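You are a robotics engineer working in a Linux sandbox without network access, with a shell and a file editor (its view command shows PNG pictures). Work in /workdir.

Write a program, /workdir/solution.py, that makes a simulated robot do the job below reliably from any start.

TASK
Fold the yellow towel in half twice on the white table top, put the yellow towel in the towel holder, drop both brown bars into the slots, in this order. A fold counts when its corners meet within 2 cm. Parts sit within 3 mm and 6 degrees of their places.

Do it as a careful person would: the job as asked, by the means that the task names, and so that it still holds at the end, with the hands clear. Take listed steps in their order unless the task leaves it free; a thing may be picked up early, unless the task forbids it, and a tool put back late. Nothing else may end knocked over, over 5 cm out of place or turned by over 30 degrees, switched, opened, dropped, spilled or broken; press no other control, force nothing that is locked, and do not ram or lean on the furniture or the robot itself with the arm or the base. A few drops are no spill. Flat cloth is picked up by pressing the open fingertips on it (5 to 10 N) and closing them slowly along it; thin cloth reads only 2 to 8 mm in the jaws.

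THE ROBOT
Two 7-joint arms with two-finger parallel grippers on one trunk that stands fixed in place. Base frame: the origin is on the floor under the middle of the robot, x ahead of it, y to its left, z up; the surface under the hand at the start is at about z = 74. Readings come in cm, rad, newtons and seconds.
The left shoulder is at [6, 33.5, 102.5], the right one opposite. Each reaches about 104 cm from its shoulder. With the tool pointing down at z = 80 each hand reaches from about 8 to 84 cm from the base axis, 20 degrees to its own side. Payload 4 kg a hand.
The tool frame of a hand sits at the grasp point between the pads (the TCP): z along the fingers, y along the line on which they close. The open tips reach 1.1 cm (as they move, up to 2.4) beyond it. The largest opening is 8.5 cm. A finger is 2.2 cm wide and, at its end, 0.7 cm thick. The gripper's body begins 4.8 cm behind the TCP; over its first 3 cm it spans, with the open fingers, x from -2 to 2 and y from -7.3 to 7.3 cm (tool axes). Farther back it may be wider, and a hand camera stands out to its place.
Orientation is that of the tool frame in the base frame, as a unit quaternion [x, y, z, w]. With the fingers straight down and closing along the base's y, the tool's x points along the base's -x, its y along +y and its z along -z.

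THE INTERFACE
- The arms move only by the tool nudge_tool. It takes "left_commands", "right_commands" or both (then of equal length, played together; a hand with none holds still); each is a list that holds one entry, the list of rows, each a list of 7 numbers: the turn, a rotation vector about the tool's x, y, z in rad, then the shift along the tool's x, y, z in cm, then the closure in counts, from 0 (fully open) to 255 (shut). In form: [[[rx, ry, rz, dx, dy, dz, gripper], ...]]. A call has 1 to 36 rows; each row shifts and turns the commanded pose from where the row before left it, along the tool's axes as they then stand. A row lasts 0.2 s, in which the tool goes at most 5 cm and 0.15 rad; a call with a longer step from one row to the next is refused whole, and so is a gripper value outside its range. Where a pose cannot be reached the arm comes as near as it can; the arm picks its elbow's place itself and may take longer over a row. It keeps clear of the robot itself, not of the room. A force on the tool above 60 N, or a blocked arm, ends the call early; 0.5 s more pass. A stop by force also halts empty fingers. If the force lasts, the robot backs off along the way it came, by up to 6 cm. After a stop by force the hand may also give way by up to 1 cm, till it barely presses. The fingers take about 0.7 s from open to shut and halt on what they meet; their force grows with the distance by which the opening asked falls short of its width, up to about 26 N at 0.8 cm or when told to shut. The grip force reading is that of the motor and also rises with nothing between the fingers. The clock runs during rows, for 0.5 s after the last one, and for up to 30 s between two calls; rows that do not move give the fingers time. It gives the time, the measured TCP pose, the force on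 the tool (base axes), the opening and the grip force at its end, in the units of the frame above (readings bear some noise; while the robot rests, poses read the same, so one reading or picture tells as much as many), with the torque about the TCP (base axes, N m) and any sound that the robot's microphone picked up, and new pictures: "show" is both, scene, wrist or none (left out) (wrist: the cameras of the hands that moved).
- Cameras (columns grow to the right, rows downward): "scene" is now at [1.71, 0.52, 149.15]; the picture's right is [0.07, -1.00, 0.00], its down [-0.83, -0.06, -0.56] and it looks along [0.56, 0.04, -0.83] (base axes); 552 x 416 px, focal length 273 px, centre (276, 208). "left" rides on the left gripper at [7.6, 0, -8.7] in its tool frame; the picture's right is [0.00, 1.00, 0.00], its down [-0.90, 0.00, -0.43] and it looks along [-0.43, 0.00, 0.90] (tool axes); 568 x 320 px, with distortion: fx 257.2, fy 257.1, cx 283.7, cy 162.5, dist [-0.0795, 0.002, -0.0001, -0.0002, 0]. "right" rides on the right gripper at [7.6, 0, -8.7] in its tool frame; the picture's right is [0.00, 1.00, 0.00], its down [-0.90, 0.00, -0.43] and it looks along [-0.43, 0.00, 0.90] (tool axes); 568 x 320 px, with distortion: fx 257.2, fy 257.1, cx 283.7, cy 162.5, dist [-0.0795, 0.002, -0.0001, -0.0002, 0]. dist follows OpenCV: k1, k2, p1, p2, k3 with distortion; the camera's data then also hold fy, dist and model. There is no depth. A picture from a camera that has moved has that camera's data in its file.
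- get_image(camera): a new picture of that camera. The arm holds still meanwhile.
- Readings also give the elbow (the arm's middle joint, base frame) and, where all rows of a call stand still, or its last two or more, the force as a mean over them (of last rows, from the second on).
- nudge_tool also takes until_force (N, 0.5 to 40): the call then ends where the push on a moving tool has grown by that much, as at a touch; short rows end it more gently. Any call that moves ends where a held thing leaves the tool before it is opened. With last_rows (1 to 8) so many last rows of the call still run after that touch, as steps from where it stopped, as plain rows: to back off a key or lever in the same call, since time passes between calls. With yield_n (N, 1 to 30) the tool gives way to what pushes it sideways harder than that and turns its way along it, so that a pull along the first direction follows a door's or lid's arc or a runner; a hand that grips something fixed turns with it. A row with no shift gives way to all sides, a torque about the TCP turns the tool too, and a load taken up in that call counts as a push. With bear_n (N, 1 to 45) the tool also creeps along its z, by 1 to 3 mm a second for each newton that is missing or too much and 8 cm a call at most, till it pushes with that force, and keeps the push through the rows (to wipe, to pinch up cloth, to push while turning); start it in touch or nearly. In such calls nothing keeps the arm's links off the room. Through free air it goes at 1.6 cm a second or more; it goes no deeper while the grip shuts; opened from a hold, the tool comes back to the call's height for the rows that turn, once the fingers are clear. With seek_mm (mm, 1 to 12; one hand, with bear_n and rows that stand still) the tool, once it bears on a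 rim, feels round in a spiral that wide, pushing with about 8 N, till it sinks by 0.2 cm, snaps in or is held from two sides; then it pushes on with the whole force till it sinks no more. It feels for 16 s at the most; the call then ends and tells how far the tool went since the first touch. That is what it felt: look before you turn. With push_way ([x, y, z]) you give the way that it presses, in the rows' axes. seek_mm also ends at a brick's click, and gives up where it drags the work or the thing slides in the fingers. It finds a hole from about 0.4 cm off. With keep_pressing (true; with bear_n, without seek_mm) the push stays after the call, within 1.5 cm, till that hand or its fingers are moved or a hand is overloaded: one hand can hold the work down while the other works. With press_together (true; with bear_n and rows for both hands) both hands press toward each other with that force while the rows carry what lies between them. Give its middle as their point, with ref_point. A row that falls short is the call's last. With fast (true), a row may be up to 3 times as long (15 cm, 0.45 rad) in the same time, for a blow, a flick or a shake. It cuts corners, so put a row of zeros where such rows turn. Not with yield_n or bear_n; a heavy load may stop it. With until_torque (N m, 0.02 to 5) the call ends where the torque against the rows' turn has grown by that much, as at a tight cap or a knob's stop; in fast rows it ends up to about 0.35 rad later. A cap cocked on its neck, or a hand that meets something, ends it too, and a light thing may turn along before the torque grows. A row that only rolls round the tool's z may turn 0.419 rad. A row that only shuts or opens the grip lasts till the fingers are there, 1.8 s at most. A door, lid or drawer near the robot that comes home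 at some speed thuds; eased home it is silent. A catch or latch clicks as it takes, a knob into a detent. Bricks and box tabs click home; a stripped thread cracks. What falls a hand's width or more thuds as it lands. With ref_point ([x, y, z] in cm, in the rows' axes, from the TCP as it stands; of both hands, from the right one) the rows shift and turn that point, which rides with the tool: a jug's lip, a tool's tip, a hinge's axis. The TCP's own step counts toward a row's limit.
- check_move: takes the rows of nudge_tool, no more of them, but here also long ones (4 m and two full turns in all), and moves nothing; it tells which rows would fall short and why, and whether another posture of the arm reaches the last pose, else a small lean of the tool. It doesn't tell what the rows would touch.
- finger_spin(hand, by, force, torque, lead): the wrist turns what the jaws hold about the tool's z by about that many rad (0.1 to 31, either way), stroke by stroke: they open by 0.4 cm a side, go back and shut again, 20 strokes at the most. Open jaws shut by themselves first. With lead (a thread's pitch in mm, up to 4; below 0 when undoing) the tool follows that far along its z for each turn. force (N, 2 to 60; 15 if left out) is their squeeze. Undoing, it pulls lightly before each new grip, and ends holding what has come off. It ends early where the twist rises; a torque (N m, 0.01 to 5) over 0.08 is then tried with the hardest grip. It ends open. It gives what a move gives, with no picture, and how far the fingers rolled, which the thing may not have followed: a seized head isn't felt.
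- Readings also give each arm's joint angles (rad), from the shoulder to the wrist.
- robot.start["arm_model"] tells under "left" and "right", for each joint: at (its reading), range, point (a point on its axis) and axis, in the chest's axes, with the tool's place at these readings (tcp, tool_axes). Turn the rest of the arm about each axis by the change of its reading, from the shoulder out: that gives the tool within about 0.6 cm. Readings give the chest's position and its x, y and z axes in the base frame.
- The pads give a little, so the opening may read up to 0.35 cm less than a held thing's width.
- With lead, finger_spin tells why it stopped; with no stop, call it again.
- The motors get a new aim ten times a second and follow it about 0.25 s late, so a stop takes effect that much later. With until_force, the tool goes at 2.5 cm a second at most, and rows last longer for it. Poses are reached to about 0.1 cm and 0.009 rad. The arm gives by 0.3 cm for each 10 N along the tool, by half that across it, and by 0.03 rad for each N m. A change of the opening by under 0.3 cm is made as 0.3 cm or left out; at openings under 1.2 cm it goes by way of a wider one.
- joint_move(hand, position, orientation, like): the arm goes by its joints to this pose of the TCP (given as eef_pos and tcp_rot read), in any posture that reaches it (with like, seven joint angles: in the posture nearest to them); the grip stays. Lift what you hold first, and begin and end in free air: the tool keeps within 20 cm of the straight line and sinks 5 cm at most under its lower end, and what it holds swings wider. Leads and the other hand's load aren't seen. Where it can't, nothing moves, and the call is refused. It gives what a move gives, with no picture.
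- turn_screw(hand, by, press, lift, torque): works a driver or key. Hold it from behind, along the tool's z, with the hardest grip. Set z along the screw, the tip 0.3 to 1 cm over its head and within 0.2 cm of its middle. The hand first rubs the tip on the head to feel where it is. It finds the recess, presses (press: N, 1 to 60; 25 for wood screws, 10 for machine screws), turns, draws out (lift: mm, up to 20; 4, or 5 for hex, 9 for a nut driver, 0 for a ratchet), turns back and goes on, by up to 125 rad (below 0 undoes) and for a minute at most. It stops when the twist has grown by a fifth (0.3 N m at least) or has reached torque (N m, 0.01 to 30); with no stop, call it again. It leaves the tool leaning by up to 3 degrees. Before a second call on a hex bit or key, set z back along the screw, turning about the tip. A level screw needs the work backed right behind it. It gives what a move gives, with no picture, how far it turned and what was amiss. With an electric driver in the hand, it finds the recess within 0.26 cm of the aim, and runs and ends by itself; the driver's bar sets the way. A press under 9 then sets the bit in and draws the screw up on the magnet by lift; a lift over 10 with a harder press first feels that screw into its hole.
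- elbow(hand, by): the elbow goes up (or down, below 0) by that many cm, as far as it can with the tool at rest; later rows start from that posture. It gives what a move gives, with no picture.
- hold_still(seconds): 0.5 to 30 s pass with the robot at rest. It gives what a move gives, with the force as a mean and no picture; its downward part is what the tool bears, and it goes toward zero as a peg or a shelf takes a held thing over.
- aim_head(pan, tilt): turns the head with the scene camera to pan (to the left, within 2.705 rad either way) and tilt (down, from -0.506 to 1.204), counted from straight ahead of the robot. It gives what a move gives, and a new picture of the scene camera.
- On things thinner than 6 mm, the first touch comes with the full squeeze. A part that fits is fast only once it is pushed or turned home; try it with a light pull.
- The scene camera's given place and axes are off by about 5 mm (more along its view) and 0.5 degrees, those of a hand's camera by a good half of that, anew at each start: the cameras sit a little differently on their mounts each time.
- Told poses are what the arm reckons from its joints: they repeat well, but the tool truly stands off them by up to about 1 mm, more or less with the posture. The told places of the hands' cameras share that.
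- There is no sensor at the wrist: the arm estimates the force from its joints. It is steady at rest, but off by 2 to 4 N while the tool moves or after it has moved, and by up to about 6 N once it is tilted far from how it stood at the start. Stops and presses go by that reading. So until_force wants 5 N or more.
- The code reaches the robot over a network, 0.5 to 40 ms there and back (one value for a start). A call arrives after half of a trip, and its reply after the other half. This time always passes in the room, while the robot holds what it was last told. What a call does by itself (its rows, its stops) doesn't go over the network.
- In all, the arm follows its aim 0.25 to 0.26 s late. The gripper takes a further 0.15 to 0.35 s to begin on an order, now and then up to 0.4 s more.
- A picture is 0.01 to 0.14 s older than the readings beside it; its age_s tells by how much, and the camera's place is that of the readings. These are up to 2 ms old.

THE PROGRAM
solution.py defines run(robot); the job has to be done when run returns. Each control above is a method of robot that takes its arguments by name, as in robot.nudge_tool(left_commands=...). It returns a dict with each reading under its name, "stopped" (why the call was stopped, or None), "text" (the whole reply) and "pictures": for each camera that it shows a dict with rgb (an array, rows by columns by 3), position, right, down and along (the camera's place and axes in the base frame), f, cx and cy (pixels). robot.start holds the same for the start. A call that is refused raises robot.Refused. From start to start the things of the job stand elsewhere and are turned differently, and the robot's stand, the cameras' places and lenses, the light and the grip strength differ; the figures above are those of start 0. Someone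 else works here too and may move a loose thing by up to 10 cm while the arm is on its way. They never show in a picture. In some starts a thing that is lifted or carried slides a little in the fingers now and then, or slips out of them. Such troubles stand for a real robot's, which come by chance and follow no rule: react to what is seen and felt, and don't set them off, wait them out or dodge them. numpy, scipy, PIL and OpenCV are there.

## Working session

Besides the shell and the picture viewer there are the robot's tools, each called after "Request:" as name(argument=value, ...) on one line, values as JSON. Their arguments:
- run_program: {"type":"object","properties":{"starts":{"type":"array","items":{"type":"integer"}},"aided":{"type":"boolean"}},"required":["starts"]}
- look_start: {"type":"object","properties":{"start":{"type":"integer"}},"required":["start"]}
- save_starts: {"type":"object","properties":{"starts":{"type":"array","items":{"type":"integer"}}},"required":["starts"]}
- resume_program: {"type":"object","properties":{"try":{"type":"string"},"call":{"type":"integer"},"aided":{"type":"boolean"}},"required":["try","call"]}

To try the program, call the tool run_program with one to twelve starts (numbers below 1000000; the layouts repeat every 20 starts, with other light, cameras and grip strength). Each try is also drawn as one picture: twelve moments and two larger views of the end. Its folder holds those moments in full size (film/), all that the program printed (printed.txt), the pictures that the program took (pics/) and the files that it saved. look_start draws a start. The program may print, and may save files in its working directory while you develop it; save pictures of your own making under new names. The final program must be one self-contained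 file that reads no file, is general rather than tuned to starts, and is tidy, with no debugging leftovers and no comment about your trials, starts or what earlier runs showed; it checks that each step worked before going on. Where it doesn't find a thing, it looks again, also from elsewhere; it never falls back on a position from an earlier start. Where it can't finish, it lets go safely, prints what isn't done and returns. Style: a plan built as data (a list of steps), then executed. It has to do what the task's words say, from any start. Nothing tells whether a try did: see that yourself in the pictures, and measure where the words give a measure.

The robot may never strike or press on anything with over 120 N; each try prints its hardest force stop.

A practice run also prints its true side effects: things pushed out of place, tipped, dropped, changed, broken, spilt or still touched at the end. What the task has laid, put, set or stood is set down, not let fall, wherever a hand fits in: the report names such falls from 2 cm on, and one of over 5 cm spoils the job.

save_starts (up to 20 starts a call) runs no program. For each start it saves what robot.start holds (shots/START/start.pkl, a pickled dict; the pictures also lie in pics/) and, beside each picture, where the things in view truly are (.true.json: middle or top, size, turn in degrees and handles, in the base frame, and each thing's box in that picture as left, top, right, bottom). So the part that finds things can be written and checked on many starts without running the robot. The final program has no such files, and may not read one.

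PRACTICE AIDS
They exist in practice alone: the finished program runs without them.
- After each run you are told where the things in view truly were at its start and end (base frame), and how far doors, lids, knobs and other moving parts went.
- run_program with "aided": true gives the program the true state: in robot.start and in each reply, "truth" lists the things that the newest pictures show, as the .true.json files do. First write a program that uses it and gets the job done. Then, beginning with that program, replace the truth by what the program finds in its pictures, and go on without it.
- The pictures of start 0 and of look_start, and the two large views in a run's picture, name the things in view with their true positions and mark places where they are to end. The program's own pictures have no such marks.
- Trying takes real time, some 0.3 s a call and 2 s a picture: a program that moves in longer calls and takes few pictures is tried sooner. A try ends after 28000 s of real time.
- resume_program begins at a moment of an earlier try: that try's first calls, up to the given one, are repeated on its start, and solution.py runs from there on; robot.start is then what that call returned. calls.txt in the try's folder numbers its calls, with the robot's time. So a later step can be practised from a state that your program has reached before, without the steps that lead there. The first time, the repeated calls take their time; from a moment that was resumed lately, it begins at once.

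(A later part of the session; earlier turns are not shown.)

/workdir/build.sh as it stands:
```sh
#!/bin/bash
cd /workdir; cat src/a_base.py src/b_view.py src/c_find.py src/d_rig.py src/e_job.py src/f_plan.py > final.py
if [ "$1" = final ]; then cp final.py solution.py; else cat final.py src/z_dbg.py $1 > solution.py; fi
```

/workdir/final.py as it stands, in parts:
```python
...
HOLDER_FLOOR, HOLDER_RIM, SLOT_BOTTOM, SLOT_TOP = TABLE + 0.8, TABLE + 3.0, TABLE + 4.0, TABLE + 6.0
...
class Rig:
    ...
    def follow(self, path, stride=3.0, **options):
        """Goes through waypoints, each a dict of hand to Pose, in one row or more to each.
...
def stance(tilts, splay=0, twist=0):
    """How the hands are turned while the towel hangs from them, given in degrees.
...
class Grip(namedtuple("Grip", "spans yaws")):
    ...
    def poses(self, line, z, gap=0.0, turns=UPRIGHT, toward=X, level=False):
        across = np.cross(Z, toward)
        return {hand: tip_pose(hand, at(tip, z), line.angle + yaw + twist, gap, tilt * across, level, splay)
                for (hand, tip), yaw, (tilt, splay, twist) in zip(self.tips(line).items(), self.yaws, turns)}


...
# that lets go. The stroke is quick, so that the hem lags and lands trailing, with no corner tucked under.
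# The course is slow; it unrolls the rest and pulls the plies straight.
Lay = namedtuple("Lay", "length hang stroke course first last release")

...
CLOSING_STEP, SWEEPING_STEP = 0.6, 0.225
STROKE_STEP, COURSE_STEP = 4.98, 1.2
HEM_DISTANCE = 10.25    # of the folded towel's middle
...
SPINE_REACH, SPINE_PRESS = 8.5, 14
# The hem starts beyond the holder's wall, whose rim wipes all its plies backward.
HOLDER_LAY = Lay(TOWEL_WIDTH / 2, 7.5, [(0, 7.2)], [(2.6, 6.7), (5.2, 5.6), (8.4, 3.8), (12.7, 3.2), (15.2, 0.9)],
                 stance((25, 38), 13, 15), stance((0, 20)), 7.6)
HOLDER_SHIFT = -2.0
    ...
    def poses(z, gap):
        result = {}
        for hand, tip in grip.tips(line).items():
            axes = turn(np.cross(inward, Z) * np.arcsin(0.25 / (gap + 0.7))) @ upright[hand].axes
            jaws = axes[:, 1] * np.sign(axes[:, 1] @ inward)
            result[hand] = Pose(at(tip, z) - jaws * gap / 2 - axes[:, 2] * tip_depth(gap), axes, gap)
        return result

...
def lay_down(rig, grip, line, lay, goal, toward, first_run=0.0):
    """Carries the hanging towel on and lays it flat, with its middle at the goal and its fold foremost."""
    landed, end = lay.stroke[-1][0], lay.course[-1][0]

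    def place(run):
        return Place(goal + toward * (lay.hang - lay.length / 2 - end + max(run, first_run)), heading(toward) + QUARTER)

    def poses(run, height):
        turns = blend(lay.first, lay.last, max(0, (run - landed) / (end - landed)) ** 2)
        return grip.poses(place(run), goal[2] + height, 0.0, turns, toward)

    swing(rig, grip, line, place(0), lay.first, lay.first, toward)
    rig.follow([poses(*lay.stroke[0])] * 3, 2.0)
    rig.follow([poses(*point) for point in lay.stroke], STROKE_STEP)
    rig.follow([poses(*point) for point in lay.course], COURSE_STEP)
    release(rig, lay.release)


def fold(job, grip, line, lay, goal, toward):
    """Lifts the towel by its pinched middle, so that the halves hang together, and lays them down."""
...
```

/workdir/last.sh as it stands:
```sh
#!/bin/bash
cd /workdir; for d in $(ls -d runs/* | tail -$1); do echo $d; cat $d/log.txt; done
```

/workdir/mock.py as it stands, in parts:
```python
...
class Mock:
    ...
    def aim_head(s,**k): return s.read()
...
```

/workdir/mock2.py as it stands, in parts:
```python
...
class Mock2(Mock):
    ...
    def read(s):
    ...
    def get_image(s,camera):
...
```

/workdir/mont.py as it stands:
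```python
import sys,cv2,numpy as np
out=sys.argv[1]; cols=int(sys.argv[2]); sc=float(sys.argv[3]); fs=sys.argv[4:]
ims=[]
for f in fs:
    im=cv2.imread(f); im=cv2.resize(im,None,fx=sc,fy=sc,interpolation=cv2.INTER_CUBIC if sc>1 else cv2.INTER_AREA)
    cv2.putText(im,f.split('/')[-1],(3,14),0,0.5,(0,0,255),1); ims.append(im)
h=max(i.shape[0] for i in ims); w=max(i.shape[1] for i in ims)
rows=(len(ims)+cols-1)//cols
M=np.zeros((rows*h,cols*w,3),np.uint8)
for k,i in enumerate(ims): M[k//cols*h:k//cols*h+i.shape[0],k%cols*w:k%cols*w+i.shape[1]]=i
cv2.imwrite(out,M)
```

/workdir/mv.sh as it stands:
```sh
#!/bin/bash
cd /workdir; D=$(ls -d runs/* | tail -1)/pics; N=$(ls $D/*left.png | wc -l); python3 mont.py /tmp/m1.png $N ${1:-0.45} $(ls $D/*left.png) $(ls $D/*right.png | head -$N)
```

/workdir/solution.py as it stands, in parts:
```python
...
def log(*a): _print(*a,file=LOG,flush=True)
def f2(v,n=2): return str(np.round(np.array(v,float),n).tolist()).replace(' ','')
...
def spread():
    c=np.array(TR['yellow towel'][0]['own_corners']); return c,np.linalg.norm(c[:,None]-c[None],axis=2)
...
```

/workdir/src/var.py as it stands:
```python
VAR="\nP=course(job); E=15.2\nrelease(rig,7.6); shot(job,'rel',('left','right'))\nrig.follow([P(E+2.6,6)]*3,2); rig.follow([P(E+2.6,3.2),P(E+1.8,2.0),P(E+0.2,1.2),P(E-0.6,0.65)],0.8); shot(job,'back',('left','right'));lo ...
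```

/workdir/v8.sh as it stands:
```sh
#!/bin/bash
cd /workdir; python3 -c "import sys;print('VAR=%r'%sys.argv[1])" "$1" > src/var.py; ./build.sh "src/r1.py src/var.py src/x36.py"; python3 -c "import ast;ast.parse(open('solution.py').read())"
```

Request:
resume_program(try="148_start313", call=88, aided=true)

```text
start 313: the program ran to its end; ended at 202 s after 24 calls; force stops 0; side effects: none; picture: runs/154_start313/film.png
truly, at the start (base frame, cm): yellow towel middle [55.1, -5.0, 74.1], its own corners [[71.3, 14.7, 74.1], [42.1, 16.8, 74.1], [39.0, -24.5, 74.1], [68.2, -26.9, 74.1]], 100% lying open; white table top top [63.5, -26.5, 74.0], turned 90.0 degrees; towel holder top [49.0, 30.5, 74.8], turned 90.0 degrees; holder bar middle [43.9, -32.1, 75.0], turned 178.0 degrees; holder bar middle [52.3, -42.3, 75.0], turned 153.0 degrees; towel holder middle [49.0, 30.5, 77.0], turned -90.0 degrees; teal mailer left inner wall middle [43.5, -48.8, 74.1], turned to 0.0 degrees (shut 90.0, open 0.0); teal mailer left wall top middle [43.5, -51.7, 74.1], turned to 0.0 degrees (shut 90.0, open 0.0); teal mailer left outer wall middle [43.5, -54.7, 74.1], turned to -0.0 degrees (shut 90.0, open 0.0); teal mailer left back ear middle [51.4, -55.4, 74.1], turned to 0.0 degrees (shut 90.0, open 0.0)
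truly, at the end (base frame, cm): yellow towel middle [48.8, 29.6, 75.3], its own corners [[37.9, 35.4, 75.4], [38.1, 35.1, 74.9], [38.2, 35.0, 75.1], [38.2, 35.3, 75.2]], 25% lying open; towel holder top [48.9, 30.3, 74.8], turned 90.0 degrees; towel holder middle [48.9, 30.3, 77.0], turned -90.0 degrees; teal mailer right front ear middle [35.6, -76.6, 74.1], turned to -0.0 degrees (shut 90.0, open 0.0); teal mailer front wall middle [35.5, -66.0, 74.1], turned to 0.0 degrees (shut 90.0, open 0.0); teal mailer right outer wall middle [43.5, -77.2, 74.1], turned to -0.0 degrees (shut 90.0, open 0.0); teal mailer right wall top middle [43.5, -80.2, 74.1], turned to 0.0 degrees (shut 90.0, open 0.0)
truly, parts that move: teal mailer left inner wall turns from 90 (shut) to 0 (open) degrees: 0 at the start, 0 to 0 on the way, 0 at the end; teal mailer left wall top turns from 90 (shut) to 0 (open) degrees: 0 at the start, 0 to 0 on the way, 0 at the end; teal mailer left outer wall turns from 90 (shut) to 0 (open) degrees: -0 at the start, -0 to -0 on the way, -0 at the end; teal mailer left back ear turns from 90 (shut) to 0 (open) degrees: 0 at the start, 0 to 0 on the way, 0 at the end; teal mailer front wall turns from 90 (shut) to 0 (open) degrees: 0 at the start, 0 to 0 on the way, 0 at the end; teal mailer left front ear turns from 90 (shut) to 0 (open) degrees: -0 at the start, -0 to -0 on the way, -0 at the end; teal mailer right outer wall turns from 90 (shut) to 0 (open) degrees: -0 at the start, -0 to -0 on the way, -0 at the end; teal mailer back wall turns from 90 (shut) to 0 (open) degrees: -0 at the start, -0 to -0 on the way, -0 at the end
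```

```bash
cd /workdir && ./last.sh 1; ./mv.sh 0.55
```

```text
runs/154_start313
148_313:88
rel      y [-5.4,-5.0,6.0,6.0] top 3.5 midz 0.9 {'lies_open': 0.21} c0 [-9.9,6.0] M 0.6 H [0.0,-0.1]
back     y [-3.6,-3.4,7.5,9.1] top 2.4 midz 0.6 {'lies_open': 0.22} c0 [-9.5,9.1] M 0.6 H [0.0,-0.1]
[-0.3, 0.4, 1.8] [0.1, -0.4, 3.7] 75.38252167724002 75.54062852256003
f1       y [-5.9,-5.5,7.1,8.1] top 2.1 midz 0.5 {'lies_open': 0.24} c0 [-10.4,7.1] M 0.6 H [0.0,-0.1]
f2       y [-7.4,-7.2,5.4,7.3] top 2.0 midz 0.5 {'lies_open': 0.25} c0 [-10.9,5.4] M 0.7 H [-0.1,-0.3]
end      y [-7.6,-7.4,5.1,7.3] top 2.2 midz 0.5 {'lies_open': 0.25} c0 [-11.0,5.1] M 0.6 H [-0.1,-0.3]
```

View /tmp/m1.png

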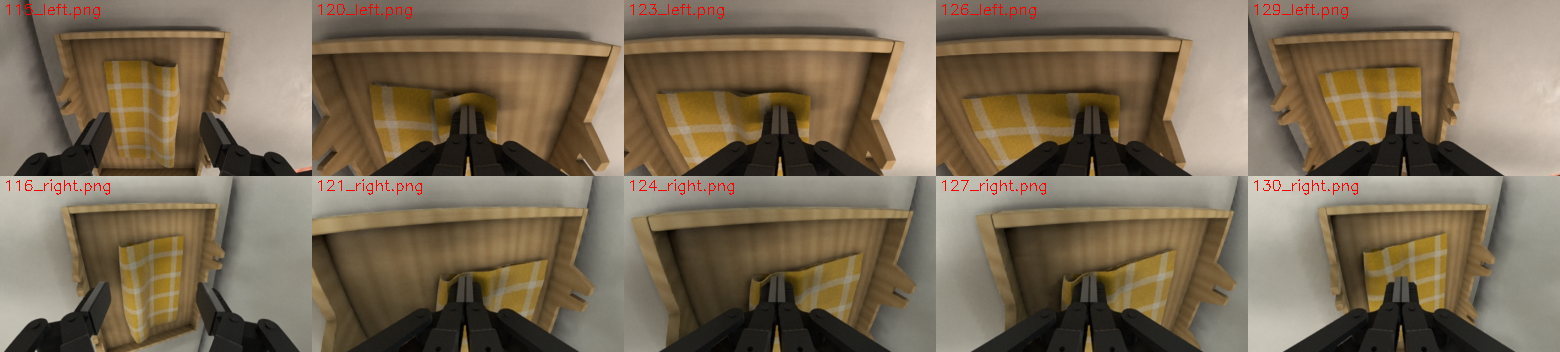

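```bash
cd /workdir && cat src/x30.py sum2.sh; ./v8.sh "
P=course(job); E=15.2
release(rig,7.6)
rig.follow([P(E+3.6,6)]*3,2); rig.follow([P(E+3.6,3.0),P(E+2.2,1.8)],0.8); shot(job,'1.8',('left','right'))
rig.follow([P(E+0.2,1.3),P(E-0.4,0.7)],0.8); shot(job,'back',('left','right'));log(rig.state['left_force'],rig.state['right_force'],rig.tip('left')[2],rig.tip('right')[2])
rig.follow([P(E+2.8,0.7)],0.8); shot(job,'f2',('left','right'))
rig.shift(HANDS,Z*8,0); finish(job)
"
```

```text
PLAN=PLAN[:4]
_release=release
def release(rig,opening):
    if TAG[0].startswith('put'):
        rig.robot.get_image(camera='right'); c,d=spread(); log('   #%d end'%SPY.n,f2(c[[3,2,1]]-c[0],1))
    _release(rig,opening)
_follow=Rig.follow
def follow(self,path,stride=3.0,**o):
    q=stride==STROKE_STEP and (len(path)>1 or TAG[0].startswith("put"))
    if q:
        self.robot.get_image(camera='right'); c,d=spread(); h=c-self.tip('right'); t=self.state['t']
    r=_follow(self,path,stride,**o)
    if q: log('   #%d stroke'%SPY.n,'y',f2(h[[0,3,2,1],1],1),'z',f2(h[[0,3,2,1],2],1),'rows',len(HIST[-1]['kw']['left_commands'][0]),'%.1f'%(self.state['t']-t))
    return r
Rig.follow=follow
def _fin(r,job):
    c,d=spread(); log('  final',f2(c[[3,2,1]]-c[0],1))
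wrap('stowed',_fin)
PLAN=[s._replace(check=stowed) if s.name.startswith('put') else s for s in PLAN]
def away(robot):
    robot.aim_head(pan=2.0,tilt=-0.4)
#!/bin/bash
cd /workdir; for d in runs/$1_*; do echo -n "${d##*start} "; grep -E "towel sides|stroke|stowed|final|PRINT.*:|reach" $d/log.txt | grep -v "row 1$" | awk '/towel sides/{n++; if(n==1||n==3||n==5)next}1' | sed -E 's/.*F1 (.*) M (29|30).*/F1 \1/; s/.*own (\[\[.*\]\]).*(M [0-9.]+).*/T \1 \2/; s/.*stroke y (.*) z .*,(.*)\] rows.*/| y\1 z\2/; s/.*final (\[\[.*\]\]).*/F \1/; s/.*stowed (\w+) (M [0-9.]+) (mid [^ ]+).*/\1 \2 \3/; s/,-?0\.[0-9]\]([],])/]\1/g' | tr '\n' ' '; echo; done
```

Request:
resume_program(try="148_start313", call=88, aided=true)

```text
start 313: the program ran to its end; ended at 203 s after 22 calls; force stops 0; side effects: none; picture: runs/155_start313/film.png
truly, at the start (base frame, cm): yellow towel middle [55.1, -5.0, 74.1], its own corners [[71.3, 14.7, 74.1], [42.1, 16.8, 74.1], [39.0, -24.5, 74.1], [68.2, -26.9, 74.1]], 100% lying open; white table top top [63.5, -26.5, 74.0], turned 90.0 degrees; towel holder top [49.0, 30.5, 74.8], turned 90.0 degrees; holder bar middle [43.9, -32.1, 75.0], turned 178.0 degrees; holder bar middle [52.3, -42.3, 75.0], turned 153.0 degrees; towel holder middle [49.0, 30.5, 77.0], turned -90.0 degrees; teal mailer left inner wall middle [43.5, -48.8, 74.1], turned to 0.0 degrees (shut 90.0, open 0.0); teal mailer left wall top middle [43.5, -51.7, 74.1], turned to 0.0 degrees (shut 90.0, open 0.0); teal mailer left outer wall middle [43.5, -54.7, 74.1], turned to -0.0 degrees (shut 90.0, open 0.0); teal mailer left back ear middle [51.4, -55.4, 74.1], turned to 0.0 degrees (shut 90.0, open 0.0)
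truly, at the end (base frame, cm): yellow towel middle [49.1, 30.8, 75.4], its own corners [[38.5, 37.1, 75.4], [38.6, 36.0, 74.9], [38.7, 36.3, 75.0], [38.7, 36.6, 75.2]], 25% lying open; towel holder top [49.0, 30.5, 74.8], turned 90.0 degrees; towel holder middle [49.0, 30.5, 77.0], turned -90.0 degrees; teal mailer right front ear middle [35.6, -76.6, 74.1], turned to -0.0 degrees (shut 90.0, open 0.0); teal mailer front wall middle [35.5, -66.0, 74.1], turned to 0.0 degrees (shut 90.0, open 0.0); teal mailer right outer wall middle [43.5, -77.2, 74.1], turned to -0.0 degrees (shut 90.0, open 0.0); teal mailer right wall top middle [43.5, -80.2, 74.1], turned to 0.0 degrees (shut 90.0, open 0.0)
truly, parts that move: teal mailer left inner wall turns from 90 (shut) to 0 (open) degrees: 0 at the start, 0 to 0 on the way, 0 at the end; teal mailer left wall top turns from 90 (shut) to 0 (open) degrees: 0 at the start, 0 to 0 on the way, 0 at the end; teal mailer left outer wall turns from 90 (shut) to 0 (open) degrees: -0 at the start, -0 to -0 on the way, -0 at the end; teal mailer left back ear turns from 90 (shut) to 0 (open) degrees: 0 at the start, 0 to 0 on the way, 0 at the end; teal mailer front wall turns from 90 (shut) to 0 (open) degrees: 0 at the start, 0 to 0 on the way, 0 at the end; teal mailer left front ear turns from 90 (shut) to 0 (open) degrees: -0 at the start, -0 to -0 on the way, -0 at the end; teal mailer right outer wall turns from 90 (shut) to 0 (open) degrees: -0 at the start, -0 to -0 on the way, -0 at the end; teal mailer back wall turns from 90 (shut) to 0 (open) degrees: -0 at the start, -0 to -0 on the way, -0 at the end
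```

```bash
cd /workdir && ./last.sh 1; ./mv.sh 0.7
```

```text
runs/155_start313
148_313:88
1.8      y [-5.2,-5.1,6.0,6.1] top 3.4 midz 0.8 {'lies_open': 0.2} c0 [-9.9,6.1] M 0.7 H [0.0,-0.1]
back     y [-3.4,-3.1,7.3,8.7] top 2.8 midz 0.6 {'lies_open': 0.21} c0 [-9.5,8.7] M 0.9 H [0.0,-0.1]
[-0.4, 0.9, 1.2] [1.1, -0.7, 3.3] 75.60178291316873 75.53852786748955
f2       y [-6.9,-5.8,6.6,7.9] top 2.3 midz 0.6 {'lies_open': 0.24} c0 [-10.5,6.6] M 1.2 H [0.0,-0.1]
end      y [-7.3,-6.2,6.6,7.9] top 2.3 midz 0.6 {'lies_open': 0.25} c0 [-10.5,6.6] M 1.2 H [0.0,-0.1]
```

View /tmp/m1.png

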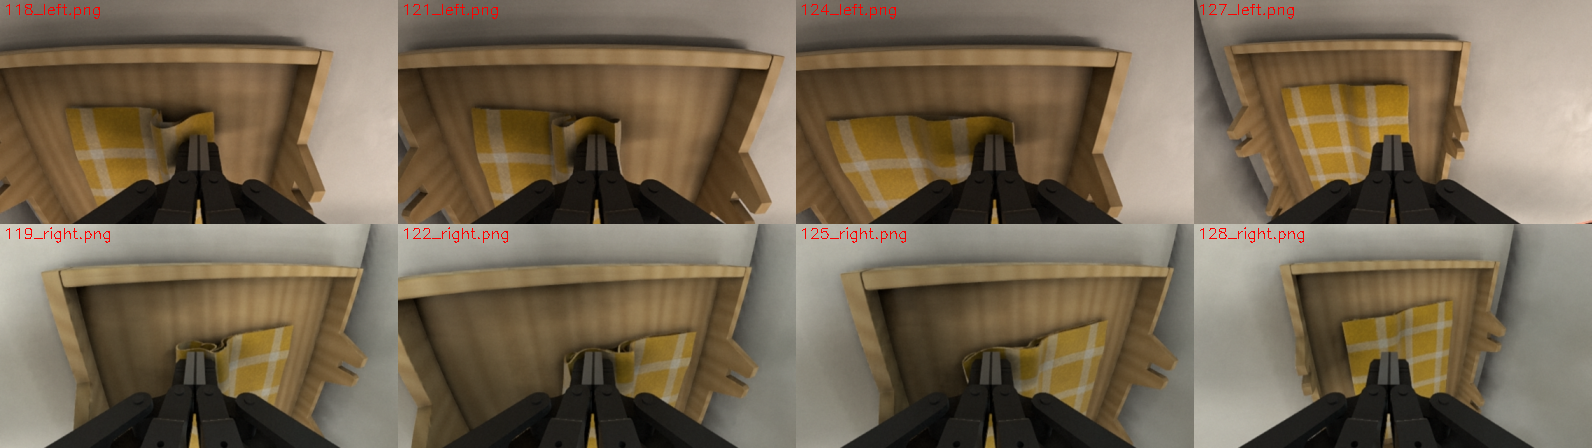

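```bash
cd /workdir && cp -r src src_v5 && python3 - <<'EOF'
p='src/e_job.py'; s=open(p).read()
def rep(a,b):
    global s
    assert s.count(a)==1,a
    s=s.replace(a,b)
rep('''# The course is slow; it unrolls the rest and pulls the plies straight.
Lay = namedtuple("Lay", "length hang stroke course first last release")''',
'''# The course is slow; it unrolls the rest and pulls the plies straight. The shut fingers may then smooth the cloth.
Lay = namedtuple("Lay", "length hang stroke course first last release smoothing", defaults=[[]])''')
rep('STROKE_STEP, COURSE_STEP = 4.98, 1.2','STROKE_STEP, COURSE_STEP, SMOOTHING_STEP = 4.98, 1.2, 0.8')
rep('''# The hem starts beyond the holder's wall, whose rim wipes all its plies backward.
''','''# The hem starts beyond the holder's wall, whose rim wipes all its plies backward. The deep pinch leaves an arch;
# the smoothing tips it over backward and draws it out.
''')
rep('''stance((25, 38), 13, 15), stance((0, 20)), 7.6)''','''stance((25, 38), 13, 15), stance((0, 20)), 7.6,
                 [(17.7, 6), (17.7, 3.2), (17.0, 1.9), (15.5, 1.1), (14.7, 0.65), (18.2, 0.65), (18.2, 10)])''')
rep('max(0, (run - landed) / (end - landed)) ** 2)','np.clip((run - landed) / (end - landed), 0, 1) ** 2)')
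rep('''    release(rig, lay.release)
''','''    release(rig, lay.release)
    if lay.smoothing:
        rig.follow([poses(*point) for point in lay.smoothing], SMOOTHING_STEP)
''')
open(p,'w').write(s)
EOF
cat > src/x37.py <<'EOF'
PLAN=PLAN[:4]
def state(rig,name):
    rig.robot.get_image(camera='right')
    t=TR['yellow towel'][0]; c,d=spread(); o=np.array(t['corners']); H=np.array(TR['towel holder'][0]['centre'])
    log('@'+name,'y',f2(np.sort(o[:,1]-H[1]),1),'top %.1f'%(t['top_z']-HOLDER_FLOOR),'o',t['lies_open'],'M %.1f'%d.max(),'Hy %.1f'%H[1])
_release=release
def release(rig,opening):
    _release(rig,opening)
    state(rig,'rel' if TAG[0].startswith('put') else 'fold')
_stow=stow_towel
def stow_towel(job):
    _stow(job); state(job.rig,'smo'); log('@F',f2(min(h['r']['left_eef_pos'][2] for h in HIST[-3:] if 'left_eef_pos' in h['r']),1))
PLAN=[s._replace(action=stow_towel) if s.name.startswith('put') else s for s in PLAN]
def away(robot):
    robot.aim_head(pan=2.0,tilt=-0.4)
EOF
cat > sum3.sh <<'EOF'
#!/bin/bash
cd /workdir; for d in runs/$1_*; do echo -n "${d##*start} "; grep "^@fold" $d/log.txt | tail -1 | sed -E 's/.*(M [0-9.]+).*/T \1/' | tr '\n' ' '; grep -E "^@rel|^@smo|PRINT.*:|STOP.*force|reach" $d/log.txt | grep -v "row 1$" | tr '\n' ' '; echo; done
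EOF
chmod +x sum3.sh; ./build.sh src/x37.py; python3 -c "import ast;ast.parse(open('solution.py').read())"; awk 'length>120' final.py
```

```text
(no output)
```

Request:
run_program(starts=[310,311,312,313,314,315,316,317,318,319,300,304], aided=true)

```text
start 310: the program ran to its end; ended at 206 s after 109 calls; force stops 0; side effects: none; picture: runs/156_start310/film.png
truly, at the start (base frame, cm): yellow towel middle [49.3, -10.2, 74.1], its own corners [[62.6, 11.5, 74.1], [33.4, 9.6, 74.1], [36.0, -31.7, 74.1], [65.3, -30.1, 74.1]], 100% lying open; white table top top [63.5, -31.5, 74.0], turned 90.0 degrees; towel holder top [49.0, 25.5, 74.8], turned 90.0 degrees; holder bar middle [46.4, -37.8, 75.0], turned -172.0 degrees; holder bar middle [46.1, -45.5, 75.0], turned -175.0 degrees; towel holder middle [49.0, 25.5, 77.0], turned -90.0 degrees; teal mailer left inner wall middle [43.5, -53.8, 74.1], turned to 0.0 degrees (shut 90.0, open 0.0); teal mailer left wall top middle [43.5, -56.7, 74.1], turned to 0.0 degrees (shut 90.0, open 0.0)
truly, at the end (base frame, cm): yellow towel middle [48.5, 22.9, 75.3], its own corners [[37.8, 28.9, 75.4], [37.8, 28.7, 74.9], [38.0, 28.8, 75.1], [37.9, 28.8, 75.2]], 25% lying open; towel holder top [49.0, 25.5, 74.8], turned 90.0 degrees; holder bar middle [46.1, -45.5, 75.0], turned -175.0 degrees; towel holder middle [49.0, 25.5, 77.0], turned -90.0 degrees; teal mailer left front ear middle [35.6, -60.4, 74.1], turned to -0.0 degrees (shut 90.0, open 0.0); teal mailer left wall top middle [43.5, -56.7, 74.1], turned to 0.0 degrees (shut 90.0, open 0.0); teal mailer left outer wall middle [43.5, -59.7, 74.1], turned to -0.0 degrees (shut 90.0, open 0.0); teal mailer left inner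 wall middle [43.5, -53.8, 74.1], turned to 0.0 degrees (shut 90.0, open 0.0); teal mailer front wall middle [35.5, -71.0, 74.1], turned to 0.0 degrees (shut 90.0, open 0.0); teal mailer middle [43.5, -71.0, 74.1], turned -90.0 degrees; teal mailer left back ear middle [51.4, -60.4, 74.1], turned to 0.0 degrees (shut 90.0, open 0.0); teal mailer back wall middle [51.6, -71.0, 74.1], turned to -0.0 degrees (shut 90.0, open 0.0); teal mailer right front ear middle [35.6, -81.6, 74.1], turned to -0.0 degrees (shut 90.0, open 0.0); teal mailer left lid wing middle [59.6, -61.6, 74.1], turned to 0.0 degrees (shut 90.0, open 0.0); teal mailer right outer wall middle [43.5, -82.2, 74.1], turned to -0.0 degrees (shut 90.0, open 0.0); teal mailer lid middle [59.5, -71.0, 74.1], turned to -0.0 degrees (shut 90.0, open 0.0)
truly, parts that move: teal mailer left inner wall turns from 90 (shut) to 0 (open) degrees: 0 at the start, 0 to 0 on the way, 0 at the end; teal mailer left wall top turns from 90 (shut) to 0 (open) degrees: 0 at the start, 0 to 0 on the way, 0 at the end; teal mailer left front ear turns from 90 (shut) to 0 (open) degrees: -0 at the start, -0 to -0 on the way, -0 at the end; teal mailer left outer wall turns from 90 (shut) to 0 (open) degrees: -0 at the start, -0 to -0 on the way, -0 at the end; teal mailer front wall turns from 90 (shut) to 0 (open) degrees: 0 at the start, 0 to 0 on the way, 0 at the end; teal mailer left back ear turns from 90 (shut) to 0 (open) degrees: 0 at the start, 0 to 0 on the way, 0 at the end; teal mailer back wall turns from 90 (shut) to 0 (open) degrees: -0 at the start, -0 to -0 on the way, -0 at the end; teal mailer right front ear turns from 90 (shut) to 0 (open) degrees: -0 at the start, -0 to -0 on the way, -0 at the end
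Done.

start 311: the program ran to its end; ended at 218 s after 109 calls; force stops 0; side effects: none; picture: runs/156_start311/film.png
truly, at the start (base frame, cm): yellow towel middle [55.0, -1.5, 74.1], its own corners [[69.6, 19.3, 74.1], [40.4, 19.3, 74.1], [40.4, -22.1, 74.1], [69.7, -22.4, 74.1]], 99% lying open; white table top top [68.5, -21.5, 74.0], turned 90.0 degrees; towel holder top [54.0, 35.5, 74.8], turned 90.0 degrees; holder bar middle [62.4, -27.2, 75.0], turned -172.0 degrees; holder bar middle [55.7, -37.3, 75.0], turned -10.0 degrees; towel holder middle [54.0, 35.5, 77.0], turned -90.0 degrees; teal mailer left inner wall middle [48.5, -43.8, 74.1], turned to 0.0 degrees (shut 90.0, open 0.0); teal mailer left wall top middle [48.5, -46.7, 74.1], turned to 0.0 degrees (shut 90.0, open 0.0); teal mailer left outer wall middle [48.5, -49.7, 74.1], turned to -0.0 degrees (shut 90.0, open 0.0); teal mailer left back ear middle [56.4, -50.4, 74.1], turned to 0.0 degrees (shut 90.0, open 0.0); teal mailer left front ear middle [40.6, -50.4, 74.1], turned to -0.0 degrees (shut 90.0, open 0.0)
truly, at the end (base frame, cm): yellow towel middle [53.1, 34.8, 75.4], its own corners [[42.8, 41.2, 75.4], [42.7, 40.3, 74.9], [43.1, 40.4, 75.1], [42.9, 40.8, 75.2]], 24% lying open; towel holder top [54.0, 35.4, 74.8], turned 90.0 degrees; towel holder middle [54.0, 35.4, 77.0], turned -90.0 degrees; teal mailer front wall middle [40.5, -61.0, 74.1], turned to 0.0 degrees (shut 90.0, open 0.0); teal mailer left front ear middle [40.6, -50.4, 74.1], turned to -0.0 degrees (shut 90.0, open 0.0); teal mailer middle [48.5, -61.0, 74.1], turned -90.0 degrees; teal mailer right front ear middle [40.6, -71.6, 74.1], turned to -0.0 degrees (shut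 90.0, open 0.0); teal mailer left outer wall middle [48.5, -49.7, 74.1], turned to -0.0 degrees (shut 90.0, open 0.0); teal mailer left wall top middle [48.5, -46.7, 74.1], turned to 0.0 degrees (shut 90.0, open 0.0); teal mailer left inner wall middle [48.5, -43.8, 74.1], turned to 0.0 degrees (shut 90.0, open 0.0); teal mailer right outer wall middle [48.5, -72.2, 74.1], turned to -0.0 degrees (shut 90.0, open 0.0); teal mailer back wall middle [56.6, -61.0, 74.1], turned to -0.0 degrees (shut 90.0, open 0.0); teal mailer right wall top middle [48.5, -75.2, 74.1], turned to 0.0 degrees (shut 90.0, open 0.0); teal mailer left back ear middle [56.4, -50.4, 74.1], turned to 0.0 degrees (shut 90.0, open 0.0); teal mailer right inner wall middle [48.5, -78.1, 74.1], turned to 0.0 degrees (shut 90.0, open 0.0); teal mailer right back ear middle [56.4, -71.6, 74.1], turned to 0.0 degrees (shut 90.0, open 0.0)
truly, parts that move: teal mailer left inner wall turns from 90 (shut) to 0 (open) degrees: 0 at the start, 0 to 0 on the way, 0 at the end; teal mailer left wall top turns from 90 (shut) to 0 (open) degrees: 0 at the start, 0 to 0 on the way, 0 at the end; teal mailer left outer wall turns from 90 (shut) to 0 (open) degrees: -0 at the start, -0 to -0 on the way, -0 at the end; teal mailer left back ear turns from 90 (shut) to 0 (open) degrees: 0 at the start, 0 to 0 on the way, 0 at the end; teal mailer left front ear turns from 90 (shut) to 0 (open) degrees: -0 at the start, -0 to -0 on the way, -0 at the end; teal mailer front wall turns from 90 (shut) to 0 (open) degrees: 0 at the start, 0 to 0 on the way, 0 at the end; teal mailer right front ear turns from 90 (shut) to 0 (open) degrees: -0 at the start, -0 to -0 on the way, -0 at the end; teal mailer right outer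 wall turns from 90 (shut) to 0 (open) degrees: -0 at the start, -0 to -0 on the way, -0 at the end
Done.

start 312: the program ran to its end; ended at 206 s after 109 calls; force stops 0; side effects: none; picture: runs/156_start312/film.png
truly, at the start (base frame, cm): yellow towel middle [55.0, 3.5, 74.1], its own corners [[69.7, 24.3, 74.1], [40.4, 24.3, 74.1], [40.3, -17.1, 74.1], [69.6, -17.4, 74.1]], 99% lying open; white table top top [68.5, -16.5, 74.0], turned 90.0 degrees; towel holder top [54.0, 40.5, 74.8], turned 90.0 degrees; holder bar middle [62.2, -23.7, 75.0], turned 174.0 degrees; holder bar middle [50.9, -30.8, 75.0], turned 169.0 degrees; towel holder middle [54.0, 40.5, 77.0], turned -90.0 degrees; teal mailer left inner wall middle [48.5, -38.8, 74.1], turned to 0.0 degrees (shut 90.0, open 0.0); teal mailer left wall top middle [48.5, -41.8, 74.1], turned to 0.0 degrees (shut 90.0, open 0.0)
truly, at the end (base frame, cm): yellow towel middle [53.8, 37.5, 75.3], its own corners [[42.9, 43.1, 75.4], [42.9, 43.1, 74.9], [43.2, 43.1, 75.1], [43.1, 43.1, 75.2]], 25% lying open; towel holder top [54.0, 40.3, 74.8], turned 90.0 degrees; towel holder middle [54.0, 40.3, 77.0], turned -90.0 degrees; teal mailer front wall middle [40.5, -56.0, 74.1], turned to 0.0 degrees (shut 90.0, open 0.0); teal mailer right front ear middle [40.6, -66.6, 74.1], turned to -0.0 degrees (shut 90.0, open 0.0); teal mailer middle [48.5, -56.0, 74.1], turned -90.0 degrees; teal mailer left front ear middle [40.6, -45.4, 74.1], turned to -0.0 degrees (shut 90.0, open 0.0); teal mailer right outer wall middle [48.5, -67.3, 74.1], turned to -0.0 degrees (shut 90.0, open 0.0); teal mailer right wall top middle [48.5, -70.2, 74.1], turned to 0.0 degrees (shut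 90.0, open 0.0); teal mailer left outer wall middle [48.5, -44.7, 74.1], turned to -0.0 degrees (shut 90.0, open 0.0); teal mailer right inner wall middle [48.5, -73.2, 74.1], turned to 0.0 degrees (shut 90.0, open 0.0); teal mailer back wall middle [56.6, -56.0, 74.1], turned to -0.0 degrees (shut 90.0, open 0.0); teal mailer right back ear middle [56.4, -66.6, 74.1], turned to 0.0 degrees (shut 90.0, open 0.0); teal mailer left back ear middle [56.4, -45.4, 74.1], turned to 0.0 degrees (shut 90.0, open 0.0); teal mailer lid middle [64.4, -56.0, 74.1], turned to -0.0 degrees (shut 90.0, open 0.0); teal mailer right lid wing middle [64.6, -65.4, 74.1], turned to 0.0 degrees (shut 90.0, open 0.0)
truly, parts that move: teal mailer left inner wall turns from 90 (shut) to 0 (open) degrees: 0 at the start, 0 to 0 on the way, 0 at the end; teal mailer left wall top turns from 90 (shut) to 0 (open) degrees: 0 at the start, 0 to 0 on the way, 0 at the end; teal mailer front wall turns from 90 (shut) to 0 (open) degrees: 0 at the start, 0 to 0 on the way, 0 at the end; teal mailer right front ear turns from 90 (shut) to 0 (open) degrees: -0 at the start, -0 to -0 on the way, -0 at the end; teal mailer left front ear turns from 90 (shut) to 0 (open) degrees: -0 at the start, -0 to -0 on the way, -0 at the end; teal mailer right outer wall turns from 90 (shut) to 0 (open) degrees: -0 at the start, -0 to -0 on the way, -0 at the end; teal mailer right wall top turns from 90 (shut) to 0 (open) degrees: 0 at the start, 0 to 0 on the way, 0 at the end; teal mailer left outer wall turns from 90 (shut) to 0 (open) degrees: -0 at the start, -0 to -0 on the way, -0 at the end
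Done.

start 313: the program ran to its end; ended at 212 s after 109 calls; force stops 0; side effects: none; picture: runs/156_start313/film.png
truly, at the start (base frame, cm): yellow towel middle [55.1, -5.0, 74.1], its own corners [[71.3, 14.7, 74.1], [42.1, 16.8, 74.1], [39.0, -24.5, 74.1], [68.2, -26.9, 74.1]], 100% lying open; white table top top [63.5, -26.5, 74.0], turned 90.0 degrees; towel holder top [49.0, 30.5, 74.8], turned 90.0 degrees; holder bar middle [43.9, -32.1, 75.0], turned 178.0 degrees; holder bar middle [52.3, -42.3, 75.0], turned 153.0 degrees; towel holder middle [49.0, 30.5, 77.0], turned -90.0 degrees; teal mailer left inner wall middle [43.5, -48.8, 74.1], turned to 0.0 degrees (shut 90.0, open 0.0); teal mailer left wall top middle [43.5, -51.7, 74.1], turned to 0.0 degrees (shut 90.0, open 0.0); teal mailer left outer wall middle [43.5, -54.7, 74.1], turned to -0.0 degrees (shut 90.0, open 0.0); teal mailer left back ear middle [51.4, -55.4, 74.1], turned to 0.0 degrees (shut 90.0, open 0.0)
truly, at the end (base frame, cm): yellow towel middle [48.8, 30.1, 75.3], its own corners [[37.9, 35.8, 75.4], [38.2, 35.3, 74.9], [38.2, 35.4, 75.1], [38.2, 35.7, 75.2]], 25% lying open; towel holder top [49.0, 30.5, 74.8], turned 90.0 degrees; holder bar middle [52.3, -42.3, 75.0], turned 153.0 degrees; towel holder middle [49.0, 30.5, 77.0], turned -90.0 degrees; teal mailer left front ear middle [35.6, -55.4, 74.1], turned to -0.0 degrees (shut 90.0, open 0.0); teal mailer front wall middle [35.5, -66.0, 74.1], turned to 0.0 degrees (shut 90.0, open 0.0); teal mailer left outer wall middle [43.5, -54.7, 74.1], turned to -0.0 degrees (shut 90.0, open 0.0); teal mailer left wall top middle [43.5, -51.7, 74.1], turned to 0.0 degrees (shut 90.0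, open 0.0); teal mailer middle [43.5, -66.0, 74.1], turned -90.0 degrees; teal mailer left inner wall middle [43.5, -48.8, 74.1], turned to 0.0 degrees (shut 90.0, open 0.0); teal mailer left back ear middle [51.4, -55.4, 74.1], turned to 0.0 degrees (shut 90.0, open 0.0); teal mailer back wall middle [51.6, -66.0, 74.1], turned to -0.0 degrees (shut 90.0, open 0.0); teal mailer right front ear middle [35.6, -76.6, 74.1], turned to -0.0 degrees (shut 90.0, open 0.0); teal mailer right outer wall middle [43.5, -77.2, 74.1], turned to -0.0 degrees (shut 90.0, open 0.0); teal mailer right wall top middle [43.5, -80.2, 74.1], turned to 0.0 degrees (shut 90.0, open 0.0); teal mailer left lid wing middle [59.6, -56.6, 74.1], turned to 0.0 degrees (shut 90.0, open 0.0)
truly, parts that move: teal mailer left inner wall turns from 90 (shut) to 0 (open) degrees: 0 at the start, 0 to 0 on the way, 0 at the end; teal mailer left wall top turns from 90 (shut) to 0 (open) degrees: 0 at the start, 0 to 0 on the way, 0 at the end; teal mailer left outer wall turns from 90 (shut) to 0 (open) degrees: -0 at the start, -0 to -0 on the way, -0 at the end; teal mailer left back ear turns from 90 (shut) to 0 (open) degrees: 0 at the start, 0 to 0 on the way, 0 at the end; teal mailer left front ear turns from 90 (shut) to 0 (open) degrees: -0 at the start, -0 to -0 on the way, -0 at the end; teal mailer front wall turns from 90 (shut) to 0 (open) degrees: 0 at the start, 0 to 0 on the way, 0 at the end; teal mailer back wall turns from 90 (shut) to 0 (open) degrees: -0 at the start, -0 to -0 on the way, -0 at the end; teal mailer right outer wall turns from 90 (shut) to 0 (open) degrees: -0 at the start, -0 to -0 on the way, -0 at the end
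Done.

start 314: the program ran to its end; ended at 217 s after 109 calls; force stops 0; side effects: none; picture: runs/156_start314/film.png
truly, at the start (base frame, cm): yellow towel middle [55.0, -1.2, 74.1], its own corners [[72.2, 17.6, 74.1], [43.1, 21.3, 74.1], [37.9, -19.8, 74.1], [66.9, -23.7, 74.1]], 100% lying open; white table top top [63.5, -21.5, 74.0], turned 90.0 degrees; towel holder top [49.0, 35.5, 74.8], turned 90.0 degrees; holder bar middle [47.3, -28.1, 75.0], turned -175.0 degrees; holder bar middle [59.0, -37.7, 75.0], turned 164.0 degrees; towel holder middle [49.0, 35.5, 77.0], turned -90.0 degrees; teal mailer left inner wall middle [43.5, -43.8, 74.1], turned to 0.0 degrees (shut 90.0, open 0.0)
truly, at the end (base frame, cm): yellow towel middle [48.6, 34.9, 75.4], its own corners [[37.7, 40.6, 75.4], [38.0, 40.3, 74.9], [38.2, 40.4, 75.0], [38.0, 40.5, 75.2]], 24% lying open; towel holder top [49.0, 35.5, 74.8], turned 90.0 degrees; towel holder middle [49.0, 35.5, 77.0], turned -90.0 degrees; teal mailer front wall middle [35.5, -61.0, 74.1], turned to 0.0 degrees (shut 90.0, open 0.0); teal mailer left front ear middle [35.6, -50.4, 74.1], turned to -0.0 degrees (shut 90.0, open 0.0); teal mailer middle [43.5, -61.0, 74.1], turned -90.0 degrees; teal mailer left outer wall middle [43.5, -49.7, 74.1], turned to -0.0 degrees (shut 90.0, open 0.0); teal mailer left wall top middle [43.5, -46.7, 74.1], turned to 0.0 degrees (shut 90.0, open 0.0); teal mailer right front ear middle [35.6, -71.6, 74.1], turned to -0.0 degrees (shut 90.0, open 0.0); teal mailer back wall middle [51.6, -61.0, 74.1], turned to -0.0 degrees (shut 90.0, open 0.0); teal mailer left inner wall middle [43.5, -43.8, 74.1], turned to 0.0 degrees (shut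 90.0, open 0.0); teal mailer right outer wall middle [43.5, -72.2, 74.1], turned to -0.0 degrees (shut 90.0, open 0.0); teal mailer left back ear middle [51.4, -50.4, 74.1], turned to 0.0 degrees (shut 90.0, open 0.0); teal mailer right wall top middle [43.5, -75.2, 74.1], turned to 0.0 degrees (shut 90.0, open 0.0); teal mailer right back ear middle [51.4, -71.6, 74.1], turned to 0.0 degrees (shut 90.0, open 0.0); teal mailer right inner wall middle [43.5, -78.1, 74.1], turned to 0.0 degrees (shut 90.0, open 0.0)
truly, parts that move: teal mailer left inner wall turns from 90 (shut) to 0 (open) degrees: 0 at the start, 0 to 0 on the way, 0 at the end; teal mailer front wall turns from 90 (shut) to 0 (open) degrees: 0 at the start, 0 to 0 on the way, 0 at the end; teal mailer left front ear turns from 90 (shut) to 0 (open) degrees: -0 at the start, -0 to -0 on the way, -0 at the end; teal mailer left outer wall turns from 90 (shut) to 0 (open) degrees: -0 at the start, -0 to -0 on the way, -0 at the end; teal mailer left wall top turns from 90 (shut) to 0 (open) degrees: 0 at the start, 0 to 0 on the way, 0 at the end; teal mailer back wall turns from 90 (shut) to 0 (open) degrees: -0 at the start, -0 to -0 on the way, -0 at the end; teal mailer right outer wall turns from 90 (shut) to 0 (open) degrees: -0 at the start, -0 to -0 on the way, -0 at the end; teal mailer left back ear turns from 90 (shut) to 0 (open) degrees: 0 at the start, 0 to 0 on the way, 0 at the end
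Done.

start 315: the program ran to its end; ended at 223 s after 109 calls; force stops 0; side effects: none; picture: runs/156_start315/film.png
truly, at the start (base frame, cm): yellow towel middle [53.8, 6.5, 74.1], its own corners [[68.4, 27.3, 74.1], [39.2, 27.3, 74.1], [39.2, -14.1, 74.1], [68.5, -14.4, 74.1]], 100% lying open; white table top top [63.5, -16.5, 74.0], turned 90.0 degrees; towel holder top [49.0, 40.5, 74.8], turned 90.0 degrees; holder bar middle [49.8, -19.5, 75.0], turned -179.0 degrees; holder bar middle [53.5, -28.3, 75.0], turned 12.0 degrees; towel holder middle [49.0, 40.5, 77.0], turned -90.0 degrees; teal mailer left inner wall middle [43.5, -38.8, 74.1], turned to 0.0 degrees (shut 90.0, open 0.0); teal mailer left wall top middle [43.5, -41.8, 74.1], turned to 0.0 degrees (shut 90.0, open 0.0); teal mailer left back ear middle [51.4, -45.4, 74.1], turned to 0.0 degrees (shut 90.0, open 0.0); teal mailer left outer wall middle [43.5, -44.7, 74.1], turned to -0.0 degrees (shut 90.0, open 0.0); teal mailer left lid wing middle [59.6, -46.6, 74.1], turned to 0.0 degrees (shut 90.0, open 0.0); teal mailer left front ear middle [35.6, -45.4, 74.1], turned to -0.0 degrees (shut 90.0, open 0.0)
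truly, at the end (base frame, cm): yellow towel middle [49.4, 41.4, 75.4], its own corners [[39.5, 48.5, 75.4], [39.7, 48.3, 74.9], [39.8, 48.2, 75.1], [39.7, 48.4, 75.2]], 23% lying open; towel holder top [49.0, 40.3, 74.8], turned 90.0 degrees; towel holder middle [49.0, 40.3, 77.0], turned -90.0 degrees; teal mailer front wall middle [35.5, -56.0, 74.1], turned to 0.0 degrees (shut 90.0, open 0.0); teal mailer middle [43.5, -56.0, 74.1], turned -90.0 degrees; teal mailer right front ear middle [35.6, -66.6, 74.1], turned to -0.0 degrees (shut 90.0, open 0.0); teal mailer right outer wall middle [43.5, -67.3, 74.1], turned to -0.0 degrees (shut 90.0, open 0.0); teal mailer left front ear middle [35.6, -45.4, 74.1], turned to -0.0 degrees (shut 90.0, open 0.0); teal mailer right wall top middle [43.5, -70.2, 74.1], turned to 0.0 degrees (shut 90.0, open 0.0); teal mailer left outer wall middle [43.5, -44.7, 74.1], turned to -0.0 degrees (shut 90.0, open 0.0); teal mailer back wall middle [51.6, -56.0, 74.1], turned to -0.0 degrees (shut 90.0, open 0.0); teal mailer right inner wall middle [43.5, -73.2, 74.1], turned to 0.0 degrees (shut 90.0, open 0.0); teal mailer right back ear middle [51.4, -66.6, 74.1], turned to 0.0 degrees (shut 90.0, open 0.0); teal mailer left back ear middle [51.4, -45.4, 74.1], turned to 0.0 degrees (shut 90.0, open 0.0); teal mailer lid middle [59.4, -56.0, 74.1], turned to -0.0 degrees (shut 90.0, open 0.0); teal mailer right lid wing middle [59.6, -65.4, 74.1], turned to 0.0 degrees (shut 90.0, open 0.0)
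truly, parts that move: teal mailer left inner wall turns from 90 (shut) to 0 (open) degrees: 0 at the start, 0 to 0 on the way, 0 at the end; teal mailer left wall top turns from 90 (shut) to 0 (open) degrees: 0 at the start, 0 to 0 on the way, 0 at the end; teal mailer left back ear turns from 90 (shut) to 0 (open) degrees: 0 at the start, 0 to 0 on the way, 0 at the end; teal mailer left outer wall turns from 90 (shut) to 0 (open) degrees: -0 at the start, -0 to -0 on the way, -0 at the end; teal mailer left lid wing turns from 90 (shut) to 0 (open) degrees: 0 at the start, 0 to 0 on the way, 0 at the end; teal mailer left front ear turns from 90 (shut) to 0 (open) degrees: -0 at the start, -0 to -0 on the way, -0 at the end; teal mailer front wall turns from 90 (shut) to 0 (open) degrees: 0 at the start, 0 to 0 on the way, 0 at the end; teal mailer right front ear turns from 90 (shut) to 0 (open) degrees: -0 at the start, -0 to -0 on the way, -0 at the end
Done.

start 316: the program ran to its end; ended at 212 s after 109 calls; force stops 0; side effects: none; picture: runs/156_start316/film.png
truly, at the start (base frame, cm): yellow towel middle [43.5, 0.1, 74.1], its own corners [[58.2, 20.9, 74.1], [28.9, 20.9, 74.1], [28.8, -20.4, 74.1], [58.1, -20.8, 74.1]], 99% lying open; white table top top [58.5, -21.5, 74.0], turned 90.0 degrees; towel holder top [44.0, 35.5, 74.8], turned 90.0 degrees; holder bar middle [53.2, -25.1, 75.0], turned 180.0 degrees; holder bar middle [56.6, -37.9, 75.0], turned 20.0 degrees; towel holder middle [44.0, 35.5, 77.0], turned -90.0 degrees; teal mailer left inner wall middle [38.5, -43.8, 74.1], turned to 0.0 degrees (shut 90.0, open 0.0); teal mailer left wall top middle [38.5, -46.7, 74.1], turned to 0.0 degrees (shut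 90.0, open 0.0); teal mailer left back ear middle [46.4, -50.4, 74.1], turned to 0.0 degrees (shut 90.0, open 0.0); teal mailer left outer wall middle [38.5, -49.7, 74.1], turned to -0.0 degrees (shut 90.0, open 0.0); teal mailer left lid wing middle [54.6, -51.6, 74.1], turned to 0.0 degrees (shut 90.0, open 0.0)
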